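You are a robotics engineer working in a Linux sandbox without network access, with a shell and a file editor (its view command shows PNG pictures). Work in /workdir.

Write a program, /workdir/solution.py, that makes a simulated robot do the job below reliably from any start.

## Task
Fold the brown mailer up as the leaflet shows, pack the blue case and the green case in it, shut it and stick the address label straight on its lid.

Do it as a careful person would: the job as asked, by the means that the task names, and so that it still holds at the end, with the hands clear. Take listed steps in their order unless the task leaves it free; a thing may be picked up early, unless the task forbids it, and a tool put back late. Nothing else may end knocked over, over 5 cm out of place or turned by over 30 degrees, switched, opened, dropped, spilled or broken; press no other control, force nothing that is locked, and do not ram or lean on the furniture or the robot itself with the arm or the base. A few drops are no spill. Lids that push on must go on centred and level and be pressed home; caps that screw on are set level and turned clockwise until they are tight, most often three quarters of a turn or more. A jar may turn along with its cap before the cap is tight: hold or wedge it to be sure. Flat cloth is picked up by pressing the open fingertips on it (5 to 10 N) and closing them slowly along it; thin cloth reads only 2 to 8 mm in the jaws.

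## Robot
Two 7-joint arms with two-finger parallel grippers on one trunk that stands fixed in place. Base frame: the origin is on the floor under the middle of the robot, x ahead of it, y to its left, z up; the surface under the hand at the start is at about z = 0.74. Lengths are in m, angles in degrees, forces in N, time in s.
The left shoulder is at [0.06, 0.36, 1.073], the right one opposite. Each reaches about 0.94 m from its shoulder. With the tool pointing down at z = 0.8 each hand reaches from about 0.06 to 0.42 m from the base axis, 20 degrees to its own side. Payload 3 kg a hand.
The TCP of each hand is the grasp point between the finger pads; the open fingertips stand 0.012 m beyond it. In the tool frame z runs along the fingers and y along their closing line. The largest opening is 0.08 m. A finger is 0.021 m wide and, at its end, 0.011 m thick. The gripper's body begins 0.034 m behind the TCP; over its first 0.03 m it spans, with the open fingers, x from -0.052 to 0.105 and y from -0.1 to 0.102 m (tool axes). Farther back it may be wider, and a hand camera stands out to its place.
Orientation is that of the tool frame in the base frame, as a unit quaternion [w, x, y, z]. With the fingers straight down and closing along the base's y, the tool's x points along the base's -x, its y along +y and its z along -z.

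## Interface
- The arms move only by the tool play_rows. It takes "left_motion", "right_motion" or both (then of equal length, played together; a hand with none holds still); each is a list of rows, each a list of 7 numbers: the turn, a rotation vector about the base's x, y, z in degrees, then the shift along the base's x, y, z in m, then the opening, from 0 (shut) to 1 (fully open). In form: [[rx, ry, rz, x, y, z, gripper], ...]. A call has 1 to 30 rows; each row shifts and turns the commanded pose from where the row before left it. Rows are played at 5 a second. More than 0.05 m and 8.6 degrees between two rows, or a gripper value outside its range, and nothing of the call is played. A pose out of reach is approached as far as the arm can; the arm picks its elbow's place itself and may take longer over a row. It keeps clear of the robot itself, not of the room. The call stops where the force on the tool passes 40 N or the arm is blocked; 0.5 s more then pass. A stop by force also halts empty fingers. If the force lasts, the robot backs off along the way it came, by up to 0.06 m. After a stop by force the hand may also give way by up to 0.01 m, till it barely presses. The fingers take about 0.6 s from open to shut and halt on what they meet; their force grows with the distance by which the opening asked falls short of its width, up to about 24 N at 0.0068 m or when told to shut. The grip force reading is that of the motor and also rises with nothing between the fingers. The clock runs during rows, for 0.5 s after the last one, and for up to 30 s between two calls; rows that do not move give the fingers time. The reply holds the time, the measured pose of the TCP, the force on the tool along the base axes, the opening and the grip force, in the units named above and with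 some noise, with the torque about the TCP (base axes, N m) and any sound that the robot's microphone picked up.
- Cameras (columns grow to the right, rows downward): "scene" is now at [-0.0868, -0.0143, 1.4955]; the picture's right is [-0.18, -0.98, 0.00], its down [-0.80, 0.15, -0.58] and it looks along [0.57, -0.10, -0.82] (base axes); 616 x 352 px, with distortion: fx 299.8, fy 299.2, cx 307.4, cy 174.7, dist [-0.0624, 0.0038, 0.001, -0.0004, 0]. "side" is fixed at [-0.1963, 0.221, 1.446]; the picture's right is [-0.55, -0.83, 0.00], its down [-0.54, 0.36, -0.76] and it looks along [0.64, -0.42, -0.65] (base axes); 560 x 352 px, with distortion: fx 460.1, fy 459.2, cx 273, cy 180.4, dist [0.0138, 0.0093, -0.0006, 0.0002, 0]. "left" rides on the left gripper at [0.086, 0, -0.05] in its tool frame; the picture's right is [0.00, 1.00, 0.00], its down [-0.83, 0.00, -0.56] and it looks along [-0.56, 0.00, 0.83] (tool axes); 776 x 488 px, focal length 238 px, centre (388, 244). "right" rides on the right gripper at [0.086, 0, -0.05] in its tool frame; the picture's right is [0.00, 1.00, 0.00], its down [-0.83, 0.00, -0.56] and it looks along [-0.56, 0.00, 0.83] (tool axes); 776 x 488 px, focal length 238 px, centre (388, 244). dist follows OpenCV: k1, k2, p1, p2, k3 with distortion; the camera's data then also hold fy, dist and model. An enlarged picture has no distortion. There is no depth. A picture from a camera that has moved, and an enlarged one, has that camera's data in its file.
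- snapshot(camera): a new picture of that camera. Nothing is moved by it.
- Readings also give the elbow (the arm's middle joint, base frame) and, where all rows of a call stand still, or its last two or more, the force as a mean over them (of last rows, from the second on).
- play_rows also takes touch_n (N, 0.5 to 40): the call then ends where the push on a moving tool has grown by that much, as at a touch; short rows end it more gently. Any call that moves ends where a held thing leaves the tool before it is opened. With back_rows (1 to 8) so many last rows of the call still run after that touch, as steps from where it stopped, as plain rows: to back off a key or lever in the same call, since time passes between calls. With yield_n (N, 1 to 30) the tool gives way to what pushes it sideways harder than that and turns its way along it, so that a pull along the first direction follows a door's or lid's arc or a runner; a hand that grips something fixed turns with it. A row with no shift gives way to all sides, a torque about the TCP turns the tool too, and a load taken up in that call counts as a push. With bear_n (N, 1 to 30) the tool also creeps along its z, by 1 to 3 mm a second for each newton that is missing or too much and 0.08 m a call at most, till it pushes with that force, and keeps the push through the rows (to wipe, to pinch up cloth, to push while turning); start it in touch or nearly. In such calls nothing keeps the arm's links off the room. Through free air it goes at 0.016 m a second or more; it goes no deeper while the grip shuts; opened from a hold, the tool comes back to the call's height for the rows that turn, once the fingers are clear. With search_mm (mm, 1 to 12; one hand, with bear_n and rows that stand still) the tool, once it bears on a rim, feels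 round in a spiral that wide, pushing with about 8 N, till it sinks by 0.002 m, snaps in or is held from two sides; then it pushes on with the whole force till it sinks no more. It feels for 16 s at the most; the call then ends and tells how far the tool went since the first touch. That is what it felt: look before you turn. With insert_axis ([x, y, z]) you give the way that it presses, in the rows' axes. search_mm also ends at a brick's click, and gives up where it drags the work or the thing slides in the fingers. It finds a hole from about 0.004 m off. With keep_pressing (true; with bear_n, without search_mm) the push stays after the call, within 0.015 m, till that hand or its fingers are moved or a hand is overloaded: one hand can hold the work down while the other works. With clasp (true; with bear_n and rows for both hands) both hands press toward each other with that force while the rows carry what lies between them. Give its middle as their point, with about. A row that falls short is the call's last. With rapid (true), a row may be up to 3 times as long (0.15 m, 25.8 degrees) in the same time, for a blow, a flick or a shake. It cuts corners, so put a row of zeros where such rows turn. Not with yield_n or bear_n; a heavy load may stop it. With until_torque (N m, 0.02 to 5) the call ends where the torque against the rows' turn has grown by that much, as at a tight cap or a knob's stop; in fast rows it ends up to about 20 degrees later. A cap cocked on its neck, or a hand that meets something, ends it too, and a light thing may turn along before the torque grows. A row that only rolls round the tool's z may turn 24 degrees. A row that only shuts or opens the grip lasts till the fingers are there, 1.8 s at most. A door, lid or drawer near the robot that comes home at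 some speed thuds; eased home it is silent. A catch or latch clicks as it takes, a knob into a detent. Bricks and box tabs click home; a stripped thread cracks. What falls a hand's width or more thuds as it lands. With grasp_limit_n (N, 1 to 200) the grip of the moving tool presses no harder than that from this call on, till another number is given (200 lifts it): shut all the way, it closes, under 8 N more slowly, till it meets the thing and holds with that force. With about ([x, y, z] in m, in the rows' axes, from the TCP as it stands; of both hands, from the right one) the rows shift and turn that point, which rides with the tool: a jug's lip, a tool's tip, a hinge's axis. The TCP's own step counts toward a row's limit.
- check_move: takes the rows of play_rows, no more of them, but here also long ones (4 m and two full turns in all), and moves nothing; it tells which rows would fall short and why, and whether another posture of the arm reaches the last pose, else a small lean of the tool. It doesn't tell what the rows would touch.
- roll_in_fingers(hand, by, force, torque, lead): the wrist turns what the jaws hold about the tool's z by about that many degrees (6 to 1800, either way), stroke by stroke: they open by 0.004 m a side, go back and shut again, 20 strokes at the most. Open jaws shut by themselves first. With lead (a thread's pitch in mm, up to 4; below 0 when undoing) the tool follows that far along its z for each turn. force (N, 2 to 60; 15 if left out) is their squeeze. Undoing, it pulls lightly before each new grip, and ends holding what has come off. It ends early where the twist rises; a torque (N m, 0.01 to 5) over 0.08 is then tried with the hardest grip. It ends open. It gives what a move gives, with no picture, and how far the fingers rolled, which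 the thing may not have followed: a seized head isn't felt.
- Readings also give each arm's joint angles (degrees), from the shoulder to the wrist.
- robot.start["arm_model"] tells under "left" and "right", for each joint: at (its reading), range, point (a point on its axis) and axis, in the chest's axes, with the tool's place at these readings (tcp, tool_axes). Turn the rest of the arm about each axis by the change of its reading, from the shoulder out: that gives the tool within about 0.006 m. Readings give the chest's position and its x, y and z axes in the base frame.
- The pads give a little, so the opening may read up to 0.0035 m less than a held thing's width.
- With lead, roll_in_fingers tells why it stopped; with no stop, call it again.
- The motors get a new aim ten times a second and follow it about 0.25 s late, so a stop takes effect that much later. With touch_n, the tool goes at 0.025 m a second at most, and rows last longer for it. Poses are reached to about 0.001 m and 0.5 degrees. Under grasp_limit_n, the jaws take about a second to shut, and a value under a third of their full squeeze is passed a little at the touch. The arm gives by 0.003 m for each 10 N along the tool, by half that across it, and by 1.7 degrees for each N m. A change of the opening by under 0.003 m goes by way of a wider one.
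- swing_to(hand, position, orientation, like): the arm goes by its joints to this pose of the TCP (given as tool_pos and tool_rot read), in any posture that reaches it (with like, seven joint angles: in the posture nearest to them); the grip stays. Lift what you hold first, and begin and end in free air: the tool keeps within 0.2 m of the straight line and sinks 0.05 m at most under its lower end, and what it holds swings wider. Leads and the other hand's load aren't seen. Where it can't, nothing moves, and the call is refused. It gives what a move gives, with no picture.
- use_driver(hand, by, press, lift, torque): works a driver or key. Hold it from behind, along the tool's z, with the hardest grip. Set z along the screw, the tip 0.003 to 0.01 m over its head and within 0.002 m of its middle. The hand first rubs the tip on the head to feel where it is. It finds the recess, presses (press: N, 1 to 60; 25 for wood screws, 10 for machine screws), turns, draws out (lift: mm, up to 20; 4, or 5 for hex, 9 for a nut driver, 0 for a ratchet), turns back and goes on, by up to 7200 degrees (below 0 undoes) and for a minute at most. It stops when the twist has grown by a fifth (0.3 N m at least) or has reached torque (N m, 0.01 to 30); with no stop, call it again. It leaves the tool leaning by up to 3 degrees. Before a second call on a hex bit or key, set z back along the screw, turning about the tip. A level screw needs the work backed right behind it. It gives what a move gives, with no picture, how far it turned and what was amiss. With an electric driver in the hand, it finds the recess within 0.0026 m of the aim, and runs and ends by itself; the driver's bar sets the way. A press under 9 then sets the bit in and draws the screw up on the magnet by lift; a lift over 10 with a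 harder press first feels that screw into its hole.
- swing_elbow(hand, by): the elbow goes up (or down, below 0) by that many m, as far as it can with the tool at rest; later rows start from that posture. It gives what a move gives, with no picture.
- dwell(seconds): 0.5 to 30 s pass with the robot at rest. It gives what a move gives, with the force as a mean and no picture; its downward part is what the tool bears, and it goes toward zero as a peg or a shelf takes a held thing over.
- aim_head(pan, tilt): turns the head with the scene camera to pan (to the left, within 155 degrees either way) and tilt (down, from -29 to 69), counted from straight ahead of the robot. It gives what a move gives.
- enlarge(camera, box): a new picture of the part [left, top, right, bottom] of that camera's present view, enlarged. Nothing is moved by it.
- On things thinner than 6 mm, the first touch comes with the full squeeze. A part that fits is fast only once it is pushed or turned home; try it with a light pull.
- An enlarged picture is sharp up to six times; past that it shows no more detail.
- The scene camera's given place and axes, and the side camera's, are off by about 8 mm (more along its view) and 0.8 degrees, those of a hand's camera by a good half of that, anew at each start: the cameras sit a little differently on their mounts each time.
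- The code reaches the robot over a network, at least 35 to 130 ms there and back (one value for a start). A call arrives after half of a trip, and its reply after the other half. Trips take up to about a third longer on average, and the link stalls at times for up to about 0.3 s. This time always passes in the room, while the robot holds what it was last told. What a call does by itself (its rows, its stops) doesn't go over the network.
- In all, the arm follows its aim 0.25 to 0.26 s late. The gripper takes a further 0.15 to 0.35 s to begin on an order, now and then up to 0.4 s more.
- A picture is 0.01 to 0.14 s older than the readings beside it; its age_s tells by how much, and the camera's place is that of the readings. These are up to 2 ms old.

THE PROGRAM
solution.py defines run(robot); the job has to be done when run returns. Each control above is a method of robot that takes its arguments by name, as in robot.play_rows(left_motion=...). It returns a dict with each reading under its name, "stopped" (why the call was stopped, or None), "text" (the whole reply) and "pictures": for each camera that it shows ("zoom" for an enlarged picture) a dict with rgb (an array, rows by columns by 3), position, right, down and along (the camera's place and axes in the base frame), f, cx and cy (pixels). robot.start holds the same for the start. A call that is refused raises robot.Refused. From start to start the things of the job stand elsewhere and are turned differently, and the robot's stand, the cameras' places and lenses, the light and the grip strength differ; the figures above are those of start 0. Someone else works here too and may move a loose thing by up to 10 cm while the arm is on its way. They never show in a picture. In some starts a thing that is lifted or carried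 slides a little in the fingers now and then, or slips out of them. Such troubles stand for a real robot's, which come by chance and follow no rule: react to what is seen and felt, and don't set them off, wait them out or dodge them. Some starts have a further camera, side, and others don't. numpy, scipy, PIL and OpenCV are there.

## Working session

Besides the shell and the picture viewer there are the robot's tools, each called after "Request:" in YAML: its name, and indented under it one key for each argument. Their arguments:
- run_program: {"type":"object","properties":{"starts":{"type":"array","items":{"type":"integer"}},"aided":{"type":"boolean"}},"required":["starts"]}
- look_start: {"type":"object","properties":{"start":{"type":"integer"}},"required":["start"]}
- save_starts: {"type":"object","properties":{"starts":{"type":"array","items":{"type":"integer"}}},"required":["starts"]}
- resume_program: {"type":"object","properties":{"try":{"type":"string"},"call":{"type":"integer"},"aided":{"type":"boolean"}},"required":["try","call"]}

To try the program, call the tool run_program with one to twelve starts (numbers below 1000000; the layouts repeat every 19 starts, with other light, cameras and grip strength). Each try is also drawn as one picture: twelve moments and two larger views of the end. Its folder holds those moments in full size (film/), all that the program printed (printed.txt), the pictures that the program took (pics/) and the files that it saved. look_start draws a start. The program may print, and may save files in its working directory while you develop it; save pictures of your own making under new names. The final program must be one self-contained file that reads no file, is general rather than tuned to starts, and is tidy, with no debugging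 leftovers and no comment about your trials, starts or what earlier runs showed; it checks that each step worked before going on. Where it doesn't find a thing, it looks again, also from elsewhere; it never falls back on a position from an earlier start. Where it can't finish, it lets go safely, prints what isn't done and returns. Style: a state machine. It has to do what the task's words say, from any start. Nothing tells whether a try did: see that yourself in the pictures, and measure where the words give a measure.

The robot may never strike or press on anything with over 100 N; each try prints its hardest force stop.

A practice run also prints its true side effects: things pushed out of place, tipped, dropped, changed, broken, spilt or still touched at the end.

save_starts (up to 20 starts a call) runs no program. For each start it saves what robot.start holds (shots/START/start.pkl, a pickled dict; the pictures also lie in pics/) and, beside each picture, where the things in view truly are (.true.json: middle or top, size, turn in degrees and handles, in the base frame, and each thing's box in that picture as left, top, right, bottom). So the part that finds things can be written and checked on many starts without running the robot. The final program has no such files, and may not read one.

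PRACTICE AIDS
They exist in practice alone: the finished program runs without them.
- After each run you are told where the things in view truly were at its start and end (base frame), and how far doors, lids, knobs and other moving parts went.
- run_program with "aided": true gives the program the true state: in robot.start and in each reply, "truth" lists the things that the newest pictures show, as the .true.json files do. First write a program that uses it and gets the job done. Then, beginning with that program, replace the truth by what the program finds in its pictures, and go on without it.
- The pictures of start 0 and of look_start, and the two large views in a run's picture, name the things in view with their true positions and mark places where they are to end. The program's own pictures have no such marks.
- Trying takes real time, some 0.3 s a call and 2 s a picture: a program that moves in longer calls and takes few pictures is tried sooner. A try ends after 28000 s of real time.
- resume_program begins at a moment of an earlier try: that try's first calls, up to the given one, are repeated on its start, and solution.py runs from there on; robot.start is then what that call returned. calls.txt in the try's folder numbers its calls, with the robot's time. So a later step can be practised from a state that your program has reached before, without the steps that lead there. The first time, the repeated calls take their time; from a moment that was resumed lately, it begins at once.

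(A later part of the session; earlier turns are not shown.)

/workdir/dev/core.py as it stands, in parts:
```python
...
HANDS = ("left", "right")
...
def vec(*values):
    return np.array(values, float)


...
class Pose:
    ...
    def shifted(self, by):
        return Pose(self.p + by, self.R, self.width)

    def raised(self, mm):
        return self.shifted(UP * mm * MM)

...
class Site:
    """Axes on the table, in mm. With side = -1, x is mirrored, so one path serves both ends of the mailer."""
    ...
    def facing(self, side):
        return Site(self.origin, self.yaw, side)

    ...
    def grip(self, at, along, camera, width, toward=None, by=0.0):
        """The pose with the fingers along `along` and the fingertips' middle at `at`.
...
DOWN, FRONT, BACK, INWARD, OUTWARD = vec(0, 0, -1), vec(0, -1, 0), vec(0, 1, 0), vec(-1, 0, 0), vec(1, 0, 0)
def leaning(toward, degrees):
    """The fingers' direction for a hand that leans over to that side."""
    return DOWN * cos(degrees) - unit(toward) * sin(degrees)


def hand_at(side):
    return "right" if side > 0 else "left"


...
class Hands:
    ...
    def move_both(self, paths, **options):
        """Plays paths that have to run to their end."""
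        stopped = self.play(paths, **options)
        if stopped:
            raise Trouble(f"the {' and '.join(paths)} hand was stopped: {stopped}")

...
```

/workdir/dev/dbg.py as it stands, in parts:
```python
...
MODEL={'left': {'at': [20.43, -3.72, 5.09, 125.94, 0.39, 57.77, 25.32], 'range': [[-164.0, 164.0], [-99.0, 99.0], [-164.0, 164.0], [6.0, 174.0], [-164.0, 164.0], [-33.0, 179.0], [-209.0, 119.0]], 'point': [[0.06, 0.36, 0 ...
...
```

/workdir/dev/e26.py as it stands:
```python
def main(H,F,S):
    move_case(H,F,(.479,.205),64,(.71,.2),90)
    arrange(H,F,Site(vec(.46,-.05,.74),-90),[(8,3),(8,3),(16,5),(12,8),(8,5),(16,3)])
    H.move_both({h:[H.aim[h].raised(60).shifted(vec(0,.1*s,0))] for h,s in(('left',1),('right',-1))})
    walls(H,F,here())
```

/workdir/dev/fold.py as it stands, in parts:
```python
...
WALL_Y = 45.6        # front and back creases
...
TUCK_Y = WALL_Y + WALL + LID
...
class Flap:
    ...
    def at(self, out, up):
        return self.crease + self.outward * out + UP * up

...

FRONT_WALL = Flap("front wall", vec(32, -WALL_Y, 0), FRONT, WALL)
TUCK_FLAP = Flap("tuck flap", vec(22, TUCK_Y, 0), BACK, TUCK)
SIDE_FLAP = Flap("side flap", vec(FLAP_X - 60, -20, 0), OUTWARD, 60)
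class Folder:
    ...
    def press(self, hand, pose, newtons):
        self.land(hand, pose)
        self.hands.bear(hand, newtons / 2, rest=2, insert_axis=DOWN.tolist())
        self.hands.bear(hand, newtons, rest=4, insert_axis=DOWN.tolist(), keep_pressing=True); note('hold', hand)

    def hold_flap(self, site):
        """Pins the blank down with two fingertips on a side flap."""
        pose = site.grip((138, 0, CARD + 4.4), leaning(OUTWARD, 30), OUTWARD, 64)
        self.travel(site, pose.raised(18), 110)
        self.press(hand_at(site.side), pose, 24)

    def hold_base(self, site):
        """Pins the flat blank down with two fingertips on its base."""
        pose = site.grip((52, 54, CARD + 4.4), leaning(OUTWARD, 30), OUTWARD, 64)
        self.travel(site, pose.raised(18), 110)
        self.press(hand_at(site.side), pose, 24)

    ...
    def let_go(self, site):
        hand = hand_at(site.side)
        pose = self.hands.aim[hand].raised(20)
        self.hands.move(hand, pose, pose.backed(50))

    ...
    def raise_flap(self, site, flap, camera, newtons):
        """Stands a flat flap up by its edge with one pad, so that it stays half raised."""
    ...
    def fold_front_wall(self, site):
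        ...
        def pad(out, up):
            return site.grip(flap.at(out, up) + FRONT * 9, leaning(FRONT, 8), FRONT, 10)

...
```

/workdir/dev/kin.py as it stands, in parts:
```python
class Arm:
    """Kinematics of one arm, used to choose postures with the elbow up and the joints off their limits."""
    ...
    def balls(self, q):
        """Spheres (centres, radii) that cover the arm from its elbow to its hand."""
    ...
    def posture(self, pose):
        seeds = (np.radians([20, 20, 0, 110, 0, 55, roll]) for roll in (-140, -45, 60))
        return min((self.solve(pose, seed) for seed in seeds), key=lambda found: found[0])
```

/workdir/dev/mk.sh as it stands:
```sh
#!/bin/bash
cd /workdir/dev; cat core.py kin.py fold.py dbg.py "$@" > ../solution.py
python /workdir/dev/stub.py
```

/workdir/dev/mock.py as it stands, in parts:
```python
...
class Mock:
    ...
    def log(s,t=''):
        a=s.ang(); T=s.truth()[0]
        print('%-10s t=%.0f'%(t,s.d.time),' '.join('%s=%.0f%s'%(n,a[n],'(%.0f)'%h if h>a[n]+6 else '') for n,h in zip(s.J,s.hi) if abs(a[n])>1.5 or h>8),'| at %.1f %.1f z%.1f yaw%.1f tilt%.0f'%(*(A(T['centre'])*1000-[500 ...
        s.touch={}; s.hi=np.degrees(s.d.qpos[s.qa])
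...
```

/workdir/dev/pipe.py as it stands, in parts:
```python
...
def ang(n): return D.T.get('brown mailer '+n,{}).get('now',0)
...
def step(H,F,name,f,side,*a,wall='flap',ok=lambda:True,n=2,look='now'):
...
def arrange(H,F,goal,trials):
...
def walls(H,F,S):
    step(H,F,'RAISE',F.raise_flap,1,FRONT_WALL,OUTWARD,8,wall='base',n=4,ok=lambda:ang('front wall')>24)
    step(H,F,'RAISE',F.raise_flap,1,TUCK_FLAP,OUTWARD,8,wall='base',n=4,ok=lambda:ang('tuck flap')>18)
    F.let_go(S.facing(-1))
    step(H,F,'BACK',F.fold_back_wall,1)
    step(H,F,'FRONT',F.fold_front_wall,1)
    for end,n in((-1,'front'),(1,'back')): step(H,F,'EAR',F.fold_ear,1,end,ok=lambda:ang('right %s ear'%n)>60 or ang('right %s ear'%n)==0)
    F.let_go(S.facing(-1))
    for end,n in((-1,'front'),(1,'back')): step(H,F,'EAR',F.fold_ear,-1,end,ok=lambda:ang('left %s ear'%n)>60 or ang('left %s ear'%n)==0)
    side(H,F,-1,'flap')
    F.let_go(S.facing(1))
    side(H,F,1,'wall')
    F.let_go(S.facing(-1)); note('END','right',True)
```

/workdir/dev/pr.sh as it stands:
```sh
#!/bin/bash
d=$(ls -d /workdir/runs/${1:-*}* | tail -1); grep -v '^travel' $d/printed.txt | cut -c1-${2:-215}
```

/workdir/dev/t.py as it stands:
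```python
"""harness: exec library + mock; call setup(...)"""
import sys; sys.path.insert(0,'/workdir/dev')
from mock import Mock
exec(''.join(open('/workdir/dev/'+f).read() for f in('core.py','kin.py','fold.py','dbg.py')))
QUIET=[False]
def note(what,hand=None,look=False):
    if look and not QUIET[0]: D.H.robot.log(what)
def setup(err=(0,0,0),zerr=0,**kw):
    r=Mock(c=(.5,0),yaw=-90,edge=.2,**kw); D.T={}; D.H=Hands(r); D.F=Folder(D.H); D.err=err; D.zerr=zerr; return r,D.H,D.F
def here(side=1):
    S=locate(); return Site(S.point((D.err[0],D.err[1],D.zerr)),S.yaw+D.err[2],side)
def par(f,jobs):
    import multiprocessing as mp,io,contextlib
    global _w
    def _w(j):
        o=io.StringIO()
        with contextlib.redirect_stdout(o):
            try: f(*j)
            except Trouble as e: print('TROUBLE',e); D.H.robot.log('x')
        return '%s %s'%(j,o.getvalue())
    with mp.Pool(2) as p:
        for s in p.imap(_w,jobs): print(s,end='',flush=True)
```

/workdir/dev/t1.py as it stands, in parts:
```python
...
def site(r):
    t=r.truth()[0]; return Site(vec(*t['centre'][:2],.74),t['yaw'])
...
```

Request:
run_program:
  starts: [3]
  aided: true

```text
start 3: the program ran to its end; ended at 118 s after 91 calls; force stops 2, the hardest at 40 N; side effects: order box is still touched; order box back is still touched; picture: runs/047_start3/film.png
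truly, at the start (base frame, m): brown mailer middle [0.594, -0.087, 0.742], turned 84.0 degrees; case middle [0.479, 0.205, 0.748], turned 64.0 degrees; brown mailer inside top [0.59, -0.087, 0.743], turned 84.0 degrees; case middle [0.621, 0.231, 0.748], turned -119.0 degrees; address label middle [0.498, -0.437, 0.815], turned -54.0 degrees; label feeder middle [0.538, -0.407, 0.777], turned -54.0 degrees; brown mailer left inner wall middle [0.576, -0.263, 0.742], turned to -0.0 degrees (shut 90.0, open 0.0); brown mailer left wall top middle [0.579, -0.232, 0.742], turned to -0.0 degrees (shut 90.0, open 0.0); brown mailer left outer wall middle [0.583, -0.199, 0.742], turned to -0.0 degrees (shut 90.0, open 0.0); brown mailer left back ear middle [0.511, -0.179, 0.742], turned to 0.0 degrees (shut 90.0, open 0.0); brown mailer left lid wing middle [0.438, -0.165, 0.742], turned to -0.0 degrees (shut 90.0, open 0.0); small black plate middle [0.555, 0.375, 0.76], turned -90.0 degrees; brown mailer right inner wall middle [0.612, 0.088, 0.742], turned to -0.0 degrees (shut 90.0, open 0.0); guide pin middle [0.44, 0.365, 0.792], turned -90.0 degrees; brown mailer left front ear middle [0.657, -0.194, 0.742], turned to -0.0 degrees (shut 90.0, open 0.0); brown mailer right wall top middle [0.609, 0.057, 0.742], turned to -0.0 degrees (shut 90.0, open 0.0)
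truly, at the end (base frame, m): brown mailer middle [0.461, -0.051, 0.741], turned -90.0 degrees; case middle [0.709, 0.202, 0.748], turned 90.0 degrees; brown mailer inside top [0.465, -0.051, 0.743], turned -90.0 degrees; case middle [0.621, 0.231, 0.748], turned -119.0 degrees; address label middle [0.498, -0.437, 0.815], turned -54.0 degrees; brown mailer left back ear middle [0.533, 0.049, 0.742], turned to 0.2 degrees (shut 90.0, open 0.0); brown mailer back wall middle [0.536, -0.05, 0.741], turned to -0.0 degrees (shut 90.0, open 0.0); brown mailer left outer wall middle [0.46, 0.062, 0.741], turned to 0.0 degrees (shut 90.0, open 0.0); brown mailer left lid wing middle [0.607, 0.043, 0.742], turned to 0.5 degrees (shut 90.0, open 0.0); brown mailer left wall top middle [0.46, 0.094, 0.742], turned to 0.5 degrees (shut 90.0, open 0.0); brown mailer lid middle [0.608, -0.05, 0.741], turned to 0.0 degrees (shut 90.0, open 0.0); brown mailer left inner wall middle [0.46, 0.126, 0.742], turned to 0.0 degrees (shut 90.0, open 0.0); brown mailer front wall middle [0.387, -0.051, 0.742], turned to 0.1 degrees (shut 90.0, open 0.0); brown mailer left front ear middle [0.387, 0.048, 0.742], turned to 0.6 degrees (shut 90.0, open 0.0); brown mailer right front ear middle [0.389, -0.151, 0.742], turned to 0.2 degrees (shut 90.0, open 0.0); brown mailer right back ear middle [0.534, -0.15, 0.742], turned to 0.4 degrees (shut 90.0, open 0.0)
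truly, parts that move: brown mailer left inner wall turns from 90 (shut) to 0 (open) degrees: -0 at the start, -0 to -0 on the way, -0 at the end; brown mailer left wall top turns from 90 (shut) to 0 (open) degrees: -0 at the start, -0 to -0 on the way, -0 at the end; brown mailer left outer wall turns from 90 (shut) to 0 (open) degrees: -0 at the start, -0 to -0 on the way, -0 at the end; brown mailer left back ear turns from 90 (shut) to 0 (open) degrees: 0 at the start, 0 to 0 on the way, 0 at the end; brown mailer left lid wing turns from 90 (shut) to 0 (open) degrees: -0 at the start, -0 to -0 on the way, -0 at the end; brown mailer right inner wall turns from 90 (shut) to 0 (open) degrees: -0 at the start, -0 to -0 on the way, -0 at the end; brown mailer left front ear turns from 90 (shut) to 0 (open) degrees: -0 at the start, -0 to -0 on the way, 0 at the end; brown mailer right wall top turns from 90 (shut) to 0 (open) degrees: -0 at the start, -0 to -0 on the way, -0 at the end
ed  t=34 r p[ 24.1 105.8  14.5] e[-1.4  1.2  2.4] F[-1.9 -2.1  8. ] T[-3.4  3.7 -1. ] w0.1 
DRAG 8 3 hand [-98.9  45.3   0. ] 0 card [-71.9  36.6   0. ] -1.1675907235489262 t 34.5
dragged  t=53 l p[ 82.7 -26.7  13.6] e[-1.4 -1.9  2. ] F[1.4 3.1 6.5] T[ 5.2 -1.4 -2. ] w0.0 
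dragged  t=53 r p[-94.2  90.3  15.1] e[-2.4  0.5  2.9] F[-2.2 -1.8  9.7] T[ -1.7   5.8 -10. ] w0.1 
DRAG 8 3 hand [-3.  -3.5  0. ] -80.0 card [ 0.5 -8.2  0. ] -58.94910351047825 t 55.0
dragged  t=65 l p[ 41.5 127.   15.2] e[0. 0. 0.] F[0.3 0.6 5.3] T[  2.7 -11.1   2. ] w13.9 
dragged  t=65 r p[-40.4 -64.2  15.6] e[0. 0. 0.] F[-1.9 -0.6  2.8] T[0.1 7.6 1. ] w0.1 
stopped in row 19 (left hand): the force on the tool passed its limit 
DRAG 16 5 hand [-3.7  7.5  0. ] -80.0 card [-3.2 -1.4  0. ] -25.095282930009404 t 66.3
dragged  t=76 l p[ 39.1 137.5  15.3] e[0. 0. 0.] F[ 0.1 -1.   1.6] T[ 1.1 -3.  -2. ] w0.0 
dragged  t=76 r p[-36.2 -59.9  15.8] e[0. 0. 0.] F[-0.3  0.1  0.2] T[-4.  -1.1 -1. ] w0.1 
stopped in row 22 (left hand): the force on the tool passed its limit 
DRAG 12 8 hand [0.6 9.3 0. ] -80.0 card [-5.7  6.6  0. ] -43.0 t 77.8
dragged  t=90 l p[-17.2 138.   14.1] e[ 1.5 -0.3  2.1] F[-3.4  1.2  7.1] T[0.7 2.1 0. ] w0.0 
dragged  t=90 r p[ 32.5 -64.7  14. ] e[2.7 1.4 2.6] F[2.8 0.7 8.7] T[-0.8 -3.5 -7. ] w0.1 
DRAG 8 5 hand [8.2 0.6 0. ] -61.333333333333336 card [6.  2.2 0. ] -40.747261071010826 t 90.5
dragged  t=98 l p[-99.7  43.   15.1] e[ 1.8 -2.9  4.8] F[-5. -6. 16.] T[-6.6  4.6 -9. ] w0.0 
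dragged  t=98 r p[106.5  20.8  14.4] e[0.3 6.9 4.9] F[ 3.   6.6 16.4] T[ 7.6 -4.7 -9. ] w0.1 
DRAG 16 3 hand [ 0.2 -2.3  0. ] -7.0036519053188995 card [ 1.1 -2.6  0. ] -4.973403952032811 t 99.0
travel   t=105 l p[-56.5  54.2 122.5] e[1.5 0.2 0.5] F[ 0.2 -0.  -0.2] T[ 1. -1. -1.] w63.6 q[  1  25  36 130  41  17 -96] elbow[ 25.  31. 133.] 
hold     t=112 l p[-59.   54.7  18.4] e[-1.   0.7  7.2] F[-2.2 -7.  23.9] T[-21.    8.1   4. ] w63.8 
ASIDE right 1
RETRY the right hand was stopped: out of reach
TROUBLE the right hand was stopped: out of reach ['right hand out of reach, approached as far as the arm can: row 1 (row 1: the arm would meet the other arm; short by 0.027 m and 0.0 degrees)', "right joints allow a turn about the tool's z of: [70.0, 0.0]", 'stops so far: 2, the hardest at 40 N']
trouble  t=118 l p[-59.1  54.8  18.4] e[0. 0. 0.] F[-2.4 -6.1 25.3] T[-22.   11.1   8. ] w63.8 
trouble  t=118 r p[ 42.1 -79.9 125.1] e[0. 0. 0.] F[-0.5  0.4  0. ] T[-1.  1.  0.] w65.9  |  @[0. 0. 1.] -0 0
```

```bash
cd /workdir/dev; ./pr.sh "" 190
```

```text
case     t=7 l p[277.  145.8  17. ] e[-1.6  1.3  1. ] F[1.  0.3 0.6] T[-3.7 -3.4  2. ] w51.1 
dragged  t=34 r p[ 24.1 105.8  14.5] e[-1.4  1.2  2.4] F[-1.9 -2.1  8. ] T[-3.4  3.7 -1. ] w0.1 
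DRAG 8 3 hand [-98.9  45.3   0. ] 0 card [-71.9  36.6   0. ] -1.1675907235489262 t 34.5
dragged  t=53 l p[ 82.7 -26.7  13.6] e[-1.4 -1.9  2. ] F[1.4 3.1 6.5] T[ 5.2 -1.4 -2. ] w0.0 
dragged  t=53 r p[-94.2  90.3  15.1] e[-2.4  0.5  2.9] F[-2.2 -1.8  9.7] T[ -1.7   5.8 -10. ] w0.1 
DRAG 8 3 hand [-3.  -3.5  0. ] -80.0 card [ 0.5 -8.2  0. ] -58.94910351047825 t 55.0
dragged  t=65 l p[ 41.5 127.   15.2] e[0. 0. 0.] F[0.3 0.6 5.3] T[  2.7 -11.1   2. ] w13.9 
dragged  t=65 r p[-40.4 -64.2  15.6] e[0. 0. 0.] F[-1.9 -0.6  2.8] T[0.1 7.6 1. ] w0.1 
stopped in row 19 (left hand): the force on the tool passed its limit 
DRAG 16 5 hand [-3.7  7.5  0. ] -80.0 card [-3.2 -1.4  0. ] -25.095282930009404 t 66.3
dragged  t=76 l p[ 39.1 137.5  15.3] e[0. 0. 0.] F[ 0.1 -1.   1.6] T[ 1.1 -3.  -2. ] w0.0 
dragged  t=76 r p[-36.2 -59.9  15.8] e[0. 0. 0.] F[-0.3  0.1  0.2] T[-4.  -1.1 -1. ] w0.1 
stopped in row 22 (left hand): the force on the tool passed its limit 
DRAG 12 8 hand [0.6 9.3 0. ] -80.0 card [-5.7  6.6  0. ] -43.0 t 77.8
dragged  t=90 l p[-17.2 138.   14.1] e[ 1.5 -0.3  2.1] F[-3.4  1.2  7.1] T[0.7 2.1 0. ] w0.0 
dragged  t=90 r p[ 32.5 -64.7  14. ] e[2.7 1.4 2.6] F[2.8 0.7 8.7] T[-0.8 -3.5 -7. ] w0.1 
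DRAG 8 5 hand [8.2 0.6 0. ] -61.333333333333336 card [6.  2.2 0. ] -40.747261071010826 t 90.5
dragged  t=98 l p[-99.7  43.   15.1] e[ 1.8 -2.9  4.8] F[-5. -6. 16.] T[-6.6  4.6 -9. ] w0.0 
dragged  t=98 r p[106.5  20.8  14.4] e[0.3 6.9 4.9] F[ 3.   6.6 16.4] T[ 7.6 -4.7 -9. ] w0.1 
DRAG 16 3 hand [ 0.2 -2.3  0. ] -7.0036519053188995 card [ 1.1 -2.6  0. ] -4.973403952032811 t 99.0
hold     t=112 l p[-59.   54.7  18.4] e[-1.   0.7  7.2] F[-2.2 -7.  23.9] T[-21.    8.1   4. ] w63.8 
ASIDE right 1
RETRY the right hand was stopped: out of reach
TROUBLE the right hand was stopped: out of reach ['right hand out of reach, approached as far as the arm can: row 1 (row 1: the arm would meet the other arm; short by 0.027 m and 0.0 degrees
trouble  t=118 l p[-59.1  54.8  18.4] e[0. 0. 0.] F[-2.4 -6.1 25.3] T[-22.   11.1   8. ] w63.8 
trouble  t=118 r p[ 42.1 -79.9 125.1] e[0. 0. 0.] F[-0.5  0.4  0. ] T[-1.  1.  0.] w65.9  |  @[0. 0. 1.] -0 0
```

```bash
cd /workdir/runs/047*; grep travel printed.txt | cut -c1-200; tail -5 calls.txt; ls . film
```

```text
travel   t=4 l p[278.1 143.8 112.8] e[-0.5 -0.7  0.8] F[1.1 0.4 0. ] T[ 3.1 -0.7  2. ] w80.0 q[ -5   9  24 148  -9  25 -89] elbow[ 18.  34. 137.] 
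travel   t=19 r p[-70.3  -6.1 131.7] e[-1.  -1.7 -0.3] F[-0.5 -0.8  0.7] T[ 0.1 -1.  -2. ] w0.1 q[ -2  22  23 123 -14  37 -59] elbow[ 25. -34. 134.] 
travel   t=105 l p[-56.5  54.2 122.5] e[1.5 0.2 0.5] F[ 0.2 -0.  -0.2] T[ 1. -1. -1.] w63.6 q[  1  25  36 130  41  17 -96] elbow[ 25.  31. 133.] 
87 116.4 s play_rows
88 117.6 s play_rows
89 118.3 s play_rows
90 118.4 s snapshot
91 118.5 s enlarge
.:
calls.txt
film
film.png
pics
printed.txt
solution.py

film:
00_0s.png
01_12s.png
02_31s.png
03_41s.png
04_55s.png
05_66s.png
06_76s.png
07_90s.png
08_98s.png
09_101s.png
10_112s.png
11_118s.png
```

View /workdir/runs/047_start3/film.png

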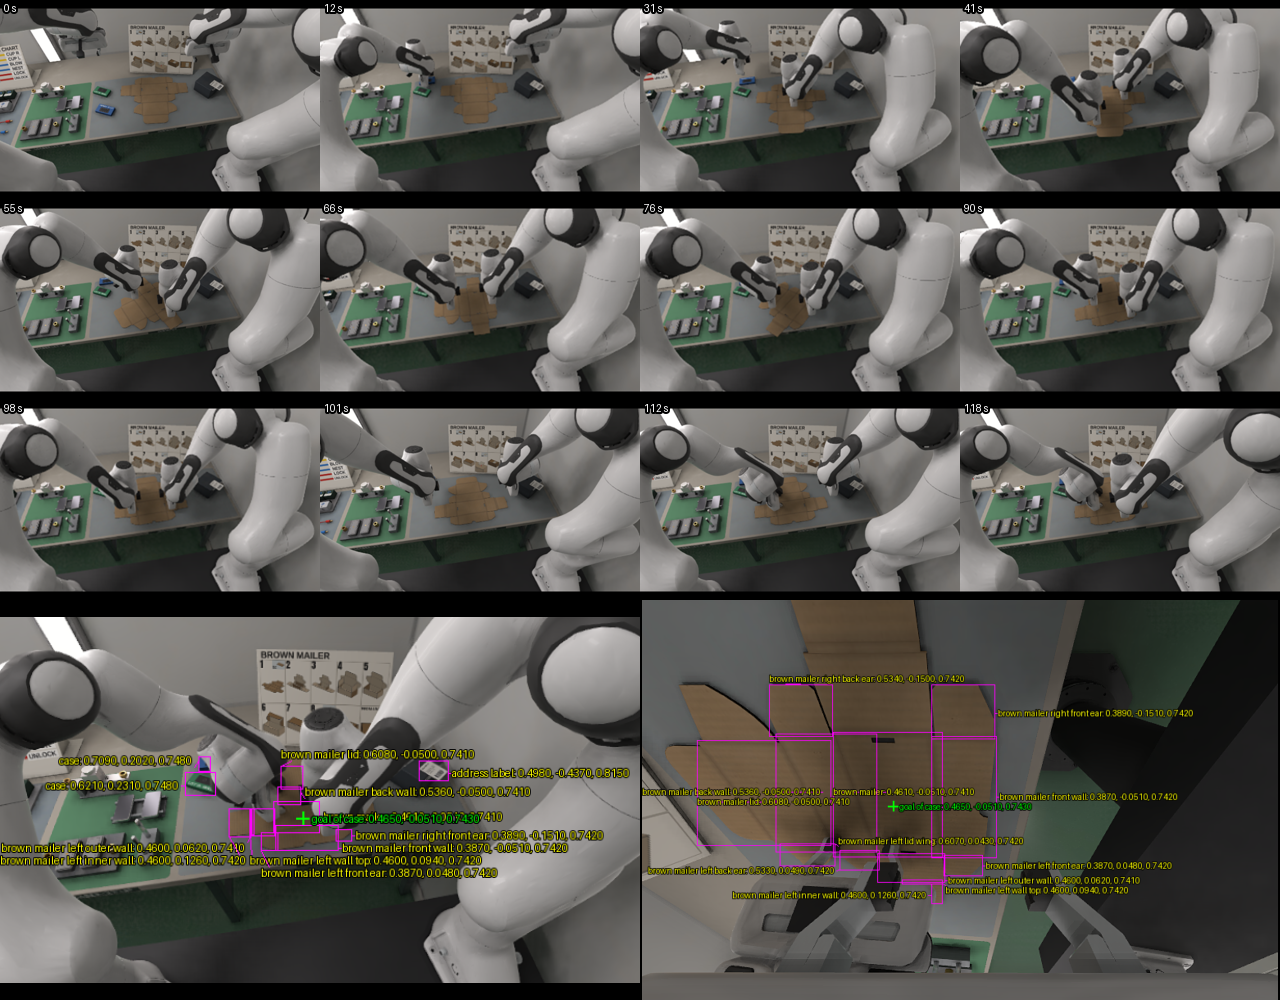

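```bash
cd /workdir/dev
cat > g.py <<'E'
exec(''.join(open('/workdir/dev/'+f).read() for f in('core.py','kin.py','fold.py','dbg.py')))
rep={'chest position':[0,0,1.0723],'chest axes':np.eye(3).tolist()}
A={h:Arm(h,MODEL[h],rep) for h in HANDS}
NAMES='elbow forearm bulge wristcap link6 link7 body cam'.split()
def gap(pl,pr,ql=None,qr=None):
    ql=A['left'].posture(pl)[1] if ql is None else ql; qr=A['right'].posture(pr)[1] if qr is None else qr
    (c,r),(o,s)=A['left'].balls(ql),A['right'].balls(qr); d=(np.linalg.norm(c[:,None]-o,axis=2)-r[:,None]-s)*1000
    i,j=np.unravel_index(d.argmin(),d.shape); return '%.0f %s/%s'%(d.min(),NAMES[i//7],NAMES[j//7])
E
cat > /tmp/a.py <<'E'
exec(open('/workdir/dev/g.py').read())
for c in((.461,-.051),(.40,0),(.575,-.08),(.42,-.14)):
  S=Site(vec(*c,.74),-90); L=S.facing(-1); print(c)
  for hx in(52,70):
    pl=L.grip((hx,54,7.4),leaning(OUTWARD,30),OUTWARD,64)
    for wx in(32,42,60):
        print(hx,wx,[gap(pl,S.grip((wx,y,z),leaning(o,3.6),OUTWARD,60)) for y,z,o in((-80,113,FRONT),(-80,1,FRONT),(-20,58,FRONT),(220,1,BACK),(165,50,BACK))])
E
python /tmp/a.py
```

```text
(0.461, -0.051)
52 32 ['56 bulge/cam', '51 body/cam', '48 cam/body', '56 body/body', '52 body/cam']
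52 42 ['66 bulge/cam', '59 body/cam', '57 cam/body', '66 body/body', '60 body/cam']
52 60 ['83 bulge/cam', '75 body/cam', '73 body/cam', '84 body/body', '75 body/cam']
70 32 ['72 bulge/cam', '66 body/cam', '64 body/cam', '74 body/body', '67 body/cam']
70 42 ['82 bulge/cam', '75 body/cam', '73 body/cam', '84 body/body', '75 body/cam']
70 60 ['99 bulge/cam', '91 body/cam', '89 body/cam', '102 body/body', '92 body/cam']
(0.4, 0)
52 32 ['68 bulge/cam', '51 body/cam', '48 cam/body', '56 body/body', '52 body/cam']
52 42 ['78 bulge/cam', '59 body/cam', '57 cam/body', '66 body/body', '60 body/cam']
52 60 ['95 bulge/cam', '75 body/cam', '73 body/cam', '84 body/body', '75 body/cam']
70 32 ['83 bulge/cam', '66 body/cam', '64 body/cam', '74 body/body', '67 body/cam']
70 42 ['93 bulge/cam', '75 body/cam', '73 body/cam', '84 body/body', '75 body/cam']
70 60 ['111 bulge/cam', '91 body/cam', '89 body/cam', '102 body/body', '92 body/cam']
(0.575, -0.08)
52 32 ['47 bulge/cam', '46 bulge/link6', '47 bulge/link7', '56 body/body', '52 body/cam']
52 42 ['56 bulge/cam', '56 bulge/link6', '57 bulge/link7', '66 body/body', '60 body/cam']
52 60 ['72 bulge/cam', '73 bulge/link6', '73 body/cam', '84 body/body', '75 body/cam']
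70 32 ['61 bulge/cam', '61 bulge/link6', '61 bulge/link6', '74 body/body', '67 body/cam']
70 42 ['70 bulge/cam', '71 bulge/link6', '71 bulge/link6', '84 body/body', '75 body/cam']
70 60 ['87 bulge/cam', '88 bulge/link6', '88 bulge/link6', '102 body/body', '92 body/cam']
(0.42, -0.14)
52 32 ['72 bulge/cam', '51 body/cam', '48 cam/body', '56 body/body', '52 body/cam']
52 42 ['79 bulge/bulge', '59 body/cam', '57 cam/body', '66 body/body', '60 body/cam']
52 60 ['96 bulge/bulge', '75 body/cam', '73 body/cam', '84 body/body', '75 body/cam']
70 32 ['89 bulge/cam', '66 body/cam', '64 body/cam', '74 body/body', '67 body/cam']
70 42 ['90 bulge/bulge', '75 body/cam', '73 body/cam', '84 body/body', '75 body/cam']
70 60 ['108 bulge/bulge', '91 body/cam', '89 body/cam', '102 body/body', '92 body/cam']
```

```bash
cd /workdir/dev; sed -i 's/site.grip((52, 54, CARD + 4.4), leaning(OUTWARD, 30), OUTWARD, 64)/site.grip((70, 50, CARD + 4.4), leaning(OUTWARD, 30), OUTWARD, 76)/; s/vec(32, -WALL_Y, 0)/vec(60, -WALL_Y, 0)/; s/vec(22, TUCK_Y, 0)/vec(-5, TUCK_Y, 0)/' fold.py
cat > t11.py <<'E'
exec(open('/workdir/dev/t.py').read())
def f(n,gain,hold):
    r,H,F=setup((0,0,0),gain=gain); QUIET[0]=False
    getattr(F,hold)(here(-1)); r.touch={}
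    F.raise_flap(here(),TUCK_FLAP if hold=='hold_flap' else FRONT_WALL,OUTWARD,n); r.log('end')
par(f,[(6,1,'hold_flap'),(8,1,'hold_flap'),(8,1.3,'hold_flap'),(7,1.3,'hold_base')])
E
python t11.py
```

```text
(6, 1, 'hold_flap') lifted     t=23 lid=2 tuck=9 | at -1.1 0.1 z0.2 yaw-0.3 tilt0  | Lfin-lwt:12 Rfin-table:3 Rpad-tuck:7
86         t=27 tuck=31(74) | at -1.7 0.3 z0.0 yaw-0.5 tilt0  | Rpad-tuck:7 Lfin-lwt:12 Rfin-tuck:11
end        t=28 tuck=31 | at -1.7 0.3 z0.0 yaw-0.5 tilt0  | Lfin-lwt:12
(8, 1, 'hold_flap') lifted     t=23 tuck=14 | at -1.9 0.3 z0.2 yaw-0.5 tilt0  | Lfin-lwt:12 Rfin-table:3 Rpad-tuck:8
86         t=27 tuck=35(81) | at -2.4 0.5 z0.1 yaw-0.6 tilt0  | Rpad-tuck:7 Lfin-lwt:13 Rfin-tuck:11
end        t=28 tuck=35 | at -2.3 0.5 z0.0 yaw-0.5 tilt0  | Lfin-lwt:12
(8, 1.3, 'hold_flap') lifted     t=23 lid=2 tuck=8 | at -2.1 0.4 z0.2 yaw-0.5 tilt0  | Lfin-lwt:12 Rfin-table:3 Rpad-tuck:8
86         t=27 tuck=26(64) | at -2.5 0.5 z0.0 yaw-0.6 tilt0  | Rpad-tuck:9 Lfin-lwt:12 Rfin-tuck:7
end        t=28 tuck=26 | at -2.4 0.5 z0.1 yaw-0.6 tilt0  | Lfin-lwt:12
(7, 1.3, 'hold_base') lifted     t=23 fw=14 | at 1.5 -0.5 z0.1 yaw0.7 tilt0  | Lpad-base:9 Lfin-bw:16 Rfin-table:3 Rpad-fw:7
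86         t=27 fw=81 lfe=-2 | at 2.4 -0.8 z0.0 yaw1.1 tilt0  | Lpad-base:10 Rpad-fw:7 Lfin-bw:16 Rfin-fw:12 Lbod-lfe:0
end        t=28 fw=35(81) | at 2.2 -0.7 z0.1 yaw1.0 tilt0  | Lpad-base:11 Rfin-fw:9 Lfin-bw:16
```

```bash
cd /workdir/dev; python - <<'E'
s=open('fold.py').read()
s=s.replace("vec(-5, TUCK_Y, 0)","vec(8, TUCK_Y, 0)")
s=s.replace("site.grip(flap.at(out, up) + FRONT * 9, leaning(FRONT, 8), FRONT, 10)","site.grip((32, -WALL_Y - 9 - out, up), leaning(FRONT, 8), FRONT, 10)")
s=s.replace("""        self.press(hand_at(site.side), pose, 24)

    def hold_wall""","""        self.press(hand_at(site.side), pose, 26)

    def hold_wall""")
open('fold.py','w').write(s)
s=open('pipe.py').read()
s=s.replace("""OUTWARD,8,wall='base',n=4,ok=lambda:ang('front wall')>24)
    step(H,F,'RAISE',F.raise_flap,1,TUCK_FLAP,OUTWARD,8,wall='base',n=4,ok=lambda:ang('tuck flap')>18)
    F.let_go(S.facing(-1))
""","""OUTWARD,7,wall='base',n=4,ok=lambda:ang('front wall')>24)
    F.let_go(S.facing(-1))
    step(H,F,'RAISE',F.raise_flap,1,TUCK_FLAP,OUTWARD,8,n=4,ok=lambda:ang('tuck flap')>18)
""")
open('pipe.py','w').write(s)
open('e27.py','w').write('''def main(H,F,S):
    arrange(H,F,Site(vec(.465,-.11,.74),-90),[(8,3)])
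    H.move_both({h:[H.aim[h].raised(60).shifted(vec(0,.1*s,0))] for h,s in(('left',1),('right',-1))})
    walls(H,F,here())
''')
E
./mk.sh pipe.py e27.py
```

```text
stub ok 126 ["TROUBLE RAISE failed ['']"]
```

Request:
run_program:
  starts: [8]
  aided: true

```text
start 8: the program ran to its end; ended at 325 s after 231 calls; force stops 0; side effects: order box right roll is still touched; order box right inner is still touched; picture: runs/048_start8/film.png
truly, at the start (base frame, m): brown mailer middle [0.528, -0.121, 0.741], turned -104.0 degrees; case middle [0.734, 0.2, 0.748], turned 80.0 degrees; brown mailer inside top [0.532, -0.122, 0.743], turned -104.0 degrees; case middle [0.669, 0.064, 0.748], turned -111.0 degrees; address label middle [0.65, -0.473, 0.815], turned -63.0 degrees; brown mailer left inner wall middle [0.571, 0.051, 0.741], turned to -0.0 degrees (shut 90.0, open 0.0); guide pin middle [0.54, 0.315, 0.792], turned -90.0 degrees; brown mailer left wall top middle [0.563, 0.02, 0.741], turned to -0.0 degrees (shut 90.0, open 0.0); small black plate middle [0.655, 0.325, 0.76], turned -90.0 degrees; guide pin middle [0.49, 0.315, 0.792], turned -90.0 degrees; brown mailer left outer wall middle [0.555, -0.011, 0.741], turned to -0.0 degrees (shut 90.0, open 0.0); brown mailer left back ear middle [0.623, -0.042, 0.741], turned to 0.0 degrees (shut 90.0, open 0.0); pin block middle [0.515, 0.315, 0.752], turned -90.0 degrees; brown mailer right inner wall middle [0.486, -0.292, 0.741], turned to -0.0 degrees (shut 90.0, open 0.0); brown mailer right wall top middle [0.494, -0.261, 0.741], turned to -0.0 degrees (shut 90.0, open 0.0); brown mailer right back ear middle [0.575, -0.235, 0.741], turned to 0.0 degrees (shut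 90.0, open 0.0)
truly, at the end (base frame, m): brown mailer middle [0.472, -0.109, 0.742], turned -87.0 degrees; case middle [0.734, 0.2, 0.748], turned 80.0 degrees; brown mailer inside top [0.476, -0.109, 0.743], turned -87.0 degrees; case middle [0.669, 0.064, 0.748], turned -111.0 degrees; address label middle [0.65, -0.473, 0.815], turned -63.0 degrees; brown mailer right wall top middle [0.479, -0.253, 0.741], turned to -0.5 degrees (shut 90.0, open 0.0); brown mailer right inner wall middle [0.481, -0.285, 0.742], turned to 1.3 degrees (shut 90.0, open 0.0); brown mailer right outer wall middle [0.478, -0.221, 0.741], turned to -0.0 degrees (shut 90.0, open 0.0); brown mailer left inner wall middle [0.464, 0.055, 0.78], turned to -35.9 degrees (shut 90.0, open 0.0); brown mailer left wall top middle [0.465, 0.024, 0.778], turned to -2.2 degrees (shut 90.0, open 0.0); brown mailer right back ear middle [0.512, -0.187, 0.774], turned to 88.7 degrees (shut 90.0, open 0.0); brown mailer right front ear middle [0.441, -0.19, 0.773], turned to 90.2 degrees (shut 90.0, open 0.0); brown mailer left outer wall middle [0.467, -0.002, 0.759], turned to 36.9 degrees (shut 90.0, open 0.0); brown mailer left front ear middle [0.433, -0.031, 0.773], turned to 91.3 degrees (shut 90.0, open 0.0); brown mailer left back ear middle [0.504, -0.026, 0.774], turned to 86.3 degrees (shut 90.0, open 0.0); brown mailer left lid wing middle [0.539, -0.013, 0.839], turned to 1.3 degrees (shut 90.0, open 0.0)
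truly, parts that move: brown mailer left inner wall turns from 90 (shut) to 0 (open) degrees: -0 at the start, -0 to -0 on the way, -0 at the end; brown mailer left wall top turns from 90 (shut) to 0 (open) degrees: -0 at the start, -0 to -0 on the way, -0 at the end; brown mailer left outer wall turns from 90 (shut) to 0 (open) degrees: -0 at the start, -0 to -0 on the way, -0 at the end; brown mailer left back ear turns from 90 (shut) to 0 (open) degrees: 0 at the start, 0 to 0 on the way, 0 at the end; brown mailer right inner wall turns from 90 (shut) to 0 (open) degrees: -0 at the start, -0 to -0 on the way, -0 at the end; brown mailer right wall top turns from 90 (shut) to 0 (open) degrees: -0 at the start, -0 to -0 on the way, -0 at the end; brown mailer right back ear turns from 90 (shut) to 0 (open) degrees: 0 at the start, 0 to 0 on the way, 0 at the end; brown mailer back wall turns from 90 (shut) to 0 (open) degrees: -0 at the start, -0 to -0 on the way, 0 at the end
p[-171.6  -21.1   28. ] e[-1.7 -1.1 -1.2] F[-5.8 -0.4  1. ] T[-0.9  1.1 -2. ] w60.4  | liw=-20 riw=1 low=16 rfe=90 rbe=89 lfe=91 lbe=86 rlw=1 @[0. 0. 2.] -0 0
86       t=278 l p[-119.9  -21.2   70.5] e[-0.6 -1.2  0.9] F[-2.2 -0.4  0.4] T[-0.7  6.   4. ] w60.2  | liw=-79 lwt=-12 riw=1 low=82 lfe=91 rfe=90 rbe=89 lbe=86 llw=1 @[0. 0. 2.] -0 0
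RAISE    t=279 l p[-156.5  -20.4   85. ] e[-1.  -0.4 -0. ] F[-0.3  0.1  0.3] T[-4.   0.2 -2. ] w60.3  | riw=1 liw=-37 lwt=-2 rfe=90 rbe=89 low=38 lfe=91 lbe=86 llw=1 @[0. 0. 2.] -0 0
travel   t=282 l p[-181.4  -20.1  122.6] e[ 0.9 -0.1  0.6] F[-0.2 -0.9 -0.3] T[ 4.9 -2.3 -3. ] w60.3 q[ 13  10  22 144  -3  24  41] elbow[ 18.  30. 137.] 
met      t=293 l p[-175.4  -20.6   13.9] e[-1.2 -0.6 -0.6] F[-3.9 -1.   5. ] T[-1.9  1.1 -6. ] w60.6 
lifted   t=296 l p[-171.2  -22.1   29.4] e[-1.7 -2.1 -1.7] F[-5.5  1.5  1.5] T[-1.   0.1  1. ] w60.9  | liw=-20 riw=1 low=16 rbe=89 rfe=90 lfe=91 lbe=86 rlw=1 @[0. 0. 2.] -0 0
86       t=300 l p[-119.1  -19.7   71. ] e[-0.9  0.3 -0.4] F[-1.9 -0.8  0.6] T[-1.4 11.1  3. ] w60.4  | liw=-79 riw=1 lwt=-11 low=83 lfe=91 rbe=89 rfe=90 lbe=86 llw=1 @[0. 0. 2.] -0 0
RAISE    t=301 l p[-156.5  -20.5   84.6] e[-2.1 -0.5 -2.3] F[ 0.3 -1.2 -0.8] T[ 3.8 -3.2 -1. ] w60.0  | riw=1 liw=-38 lwt=-3 rbe=89 rfe=90 low=38 lfe=91 lbe=86 llw=1 @[-1.  0.  2.] -0 0
travel   t=305 l p[-180.7  -20.1  122.7] e[ 1.6 -0.1  0.7] F[ 0.   0.1 -0.5] T[ 1.1  0.9 -1. ] w60.0 q[ 13  11  22 143  -3  25  41] elbow[ 18.  30. 137.] 
met      t=316 l p[-176.2  -19.5   14.4] e[-1.   0.5  1. ] F[-3.4 -1.   4.1] T[ 0.2  4.  -3. ] w60.3 
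lifted   t=319 l p[-171.   -21.1   30.7] e[-0.8 -1.1  0.8] F[-2.7 -1.3  1. ] T[ 5.2  2.7 -1. ] w60.7  | liw=-19 riw=1 low=16 rbe=89 rfe=90 lfe=91 lbe=86 rlw=1 @[0. 0. 2.] -0 0
86       t=323 l p[-120.   -20.    69.4] e[-0.9  0.  -0.9] F[-1.6 -0.2  1.2] T[ 2.3  5.9 -3. ] w60.3  | liw=-79 lwt=-11 riw=1 low=81 lfe=91 rbe=89 rfe=90 lbe=86 llw=1 @[0. 0. 2.] -0 0
RAISE    t=324 l p[-155.3  -17.9   85.7] e[ 0.1  2.1 -0. ] F[ 0.4  0.6 -0.5] T[-2.9  1.2  4. ] w60.2  | riw=1 liw=-36 lwt=-2 rbe=89 rfe=90 low=37 lfe=91 lbe=86 llw=1 @[0. 1. 2.] -0 0
TROUBLE RAISE failed ["left joints allow a turn about the tool's z of: [290.0, -120.0]"]
trouble  t=324 l p[-155.3  -17.9   85.7] e[ 0.1  2.1 -0. ] F[ 0.4  0.6 -0.5] T[-2.9  1.2  4. ] w60.2 
trouble  t=324 r p[145.6   1.7  17.4] e[3.7 3.2 7.8] F[ 4.7  0.5 22.2] T[-19.6 -11.  -14. ] w63.9  | riw=1 liw=-36 lwt=-2 rbe=89 rfe=90 low=37 lfe=91 lbe=86 llw=1 @[0. 1. 2.] -0 0
```

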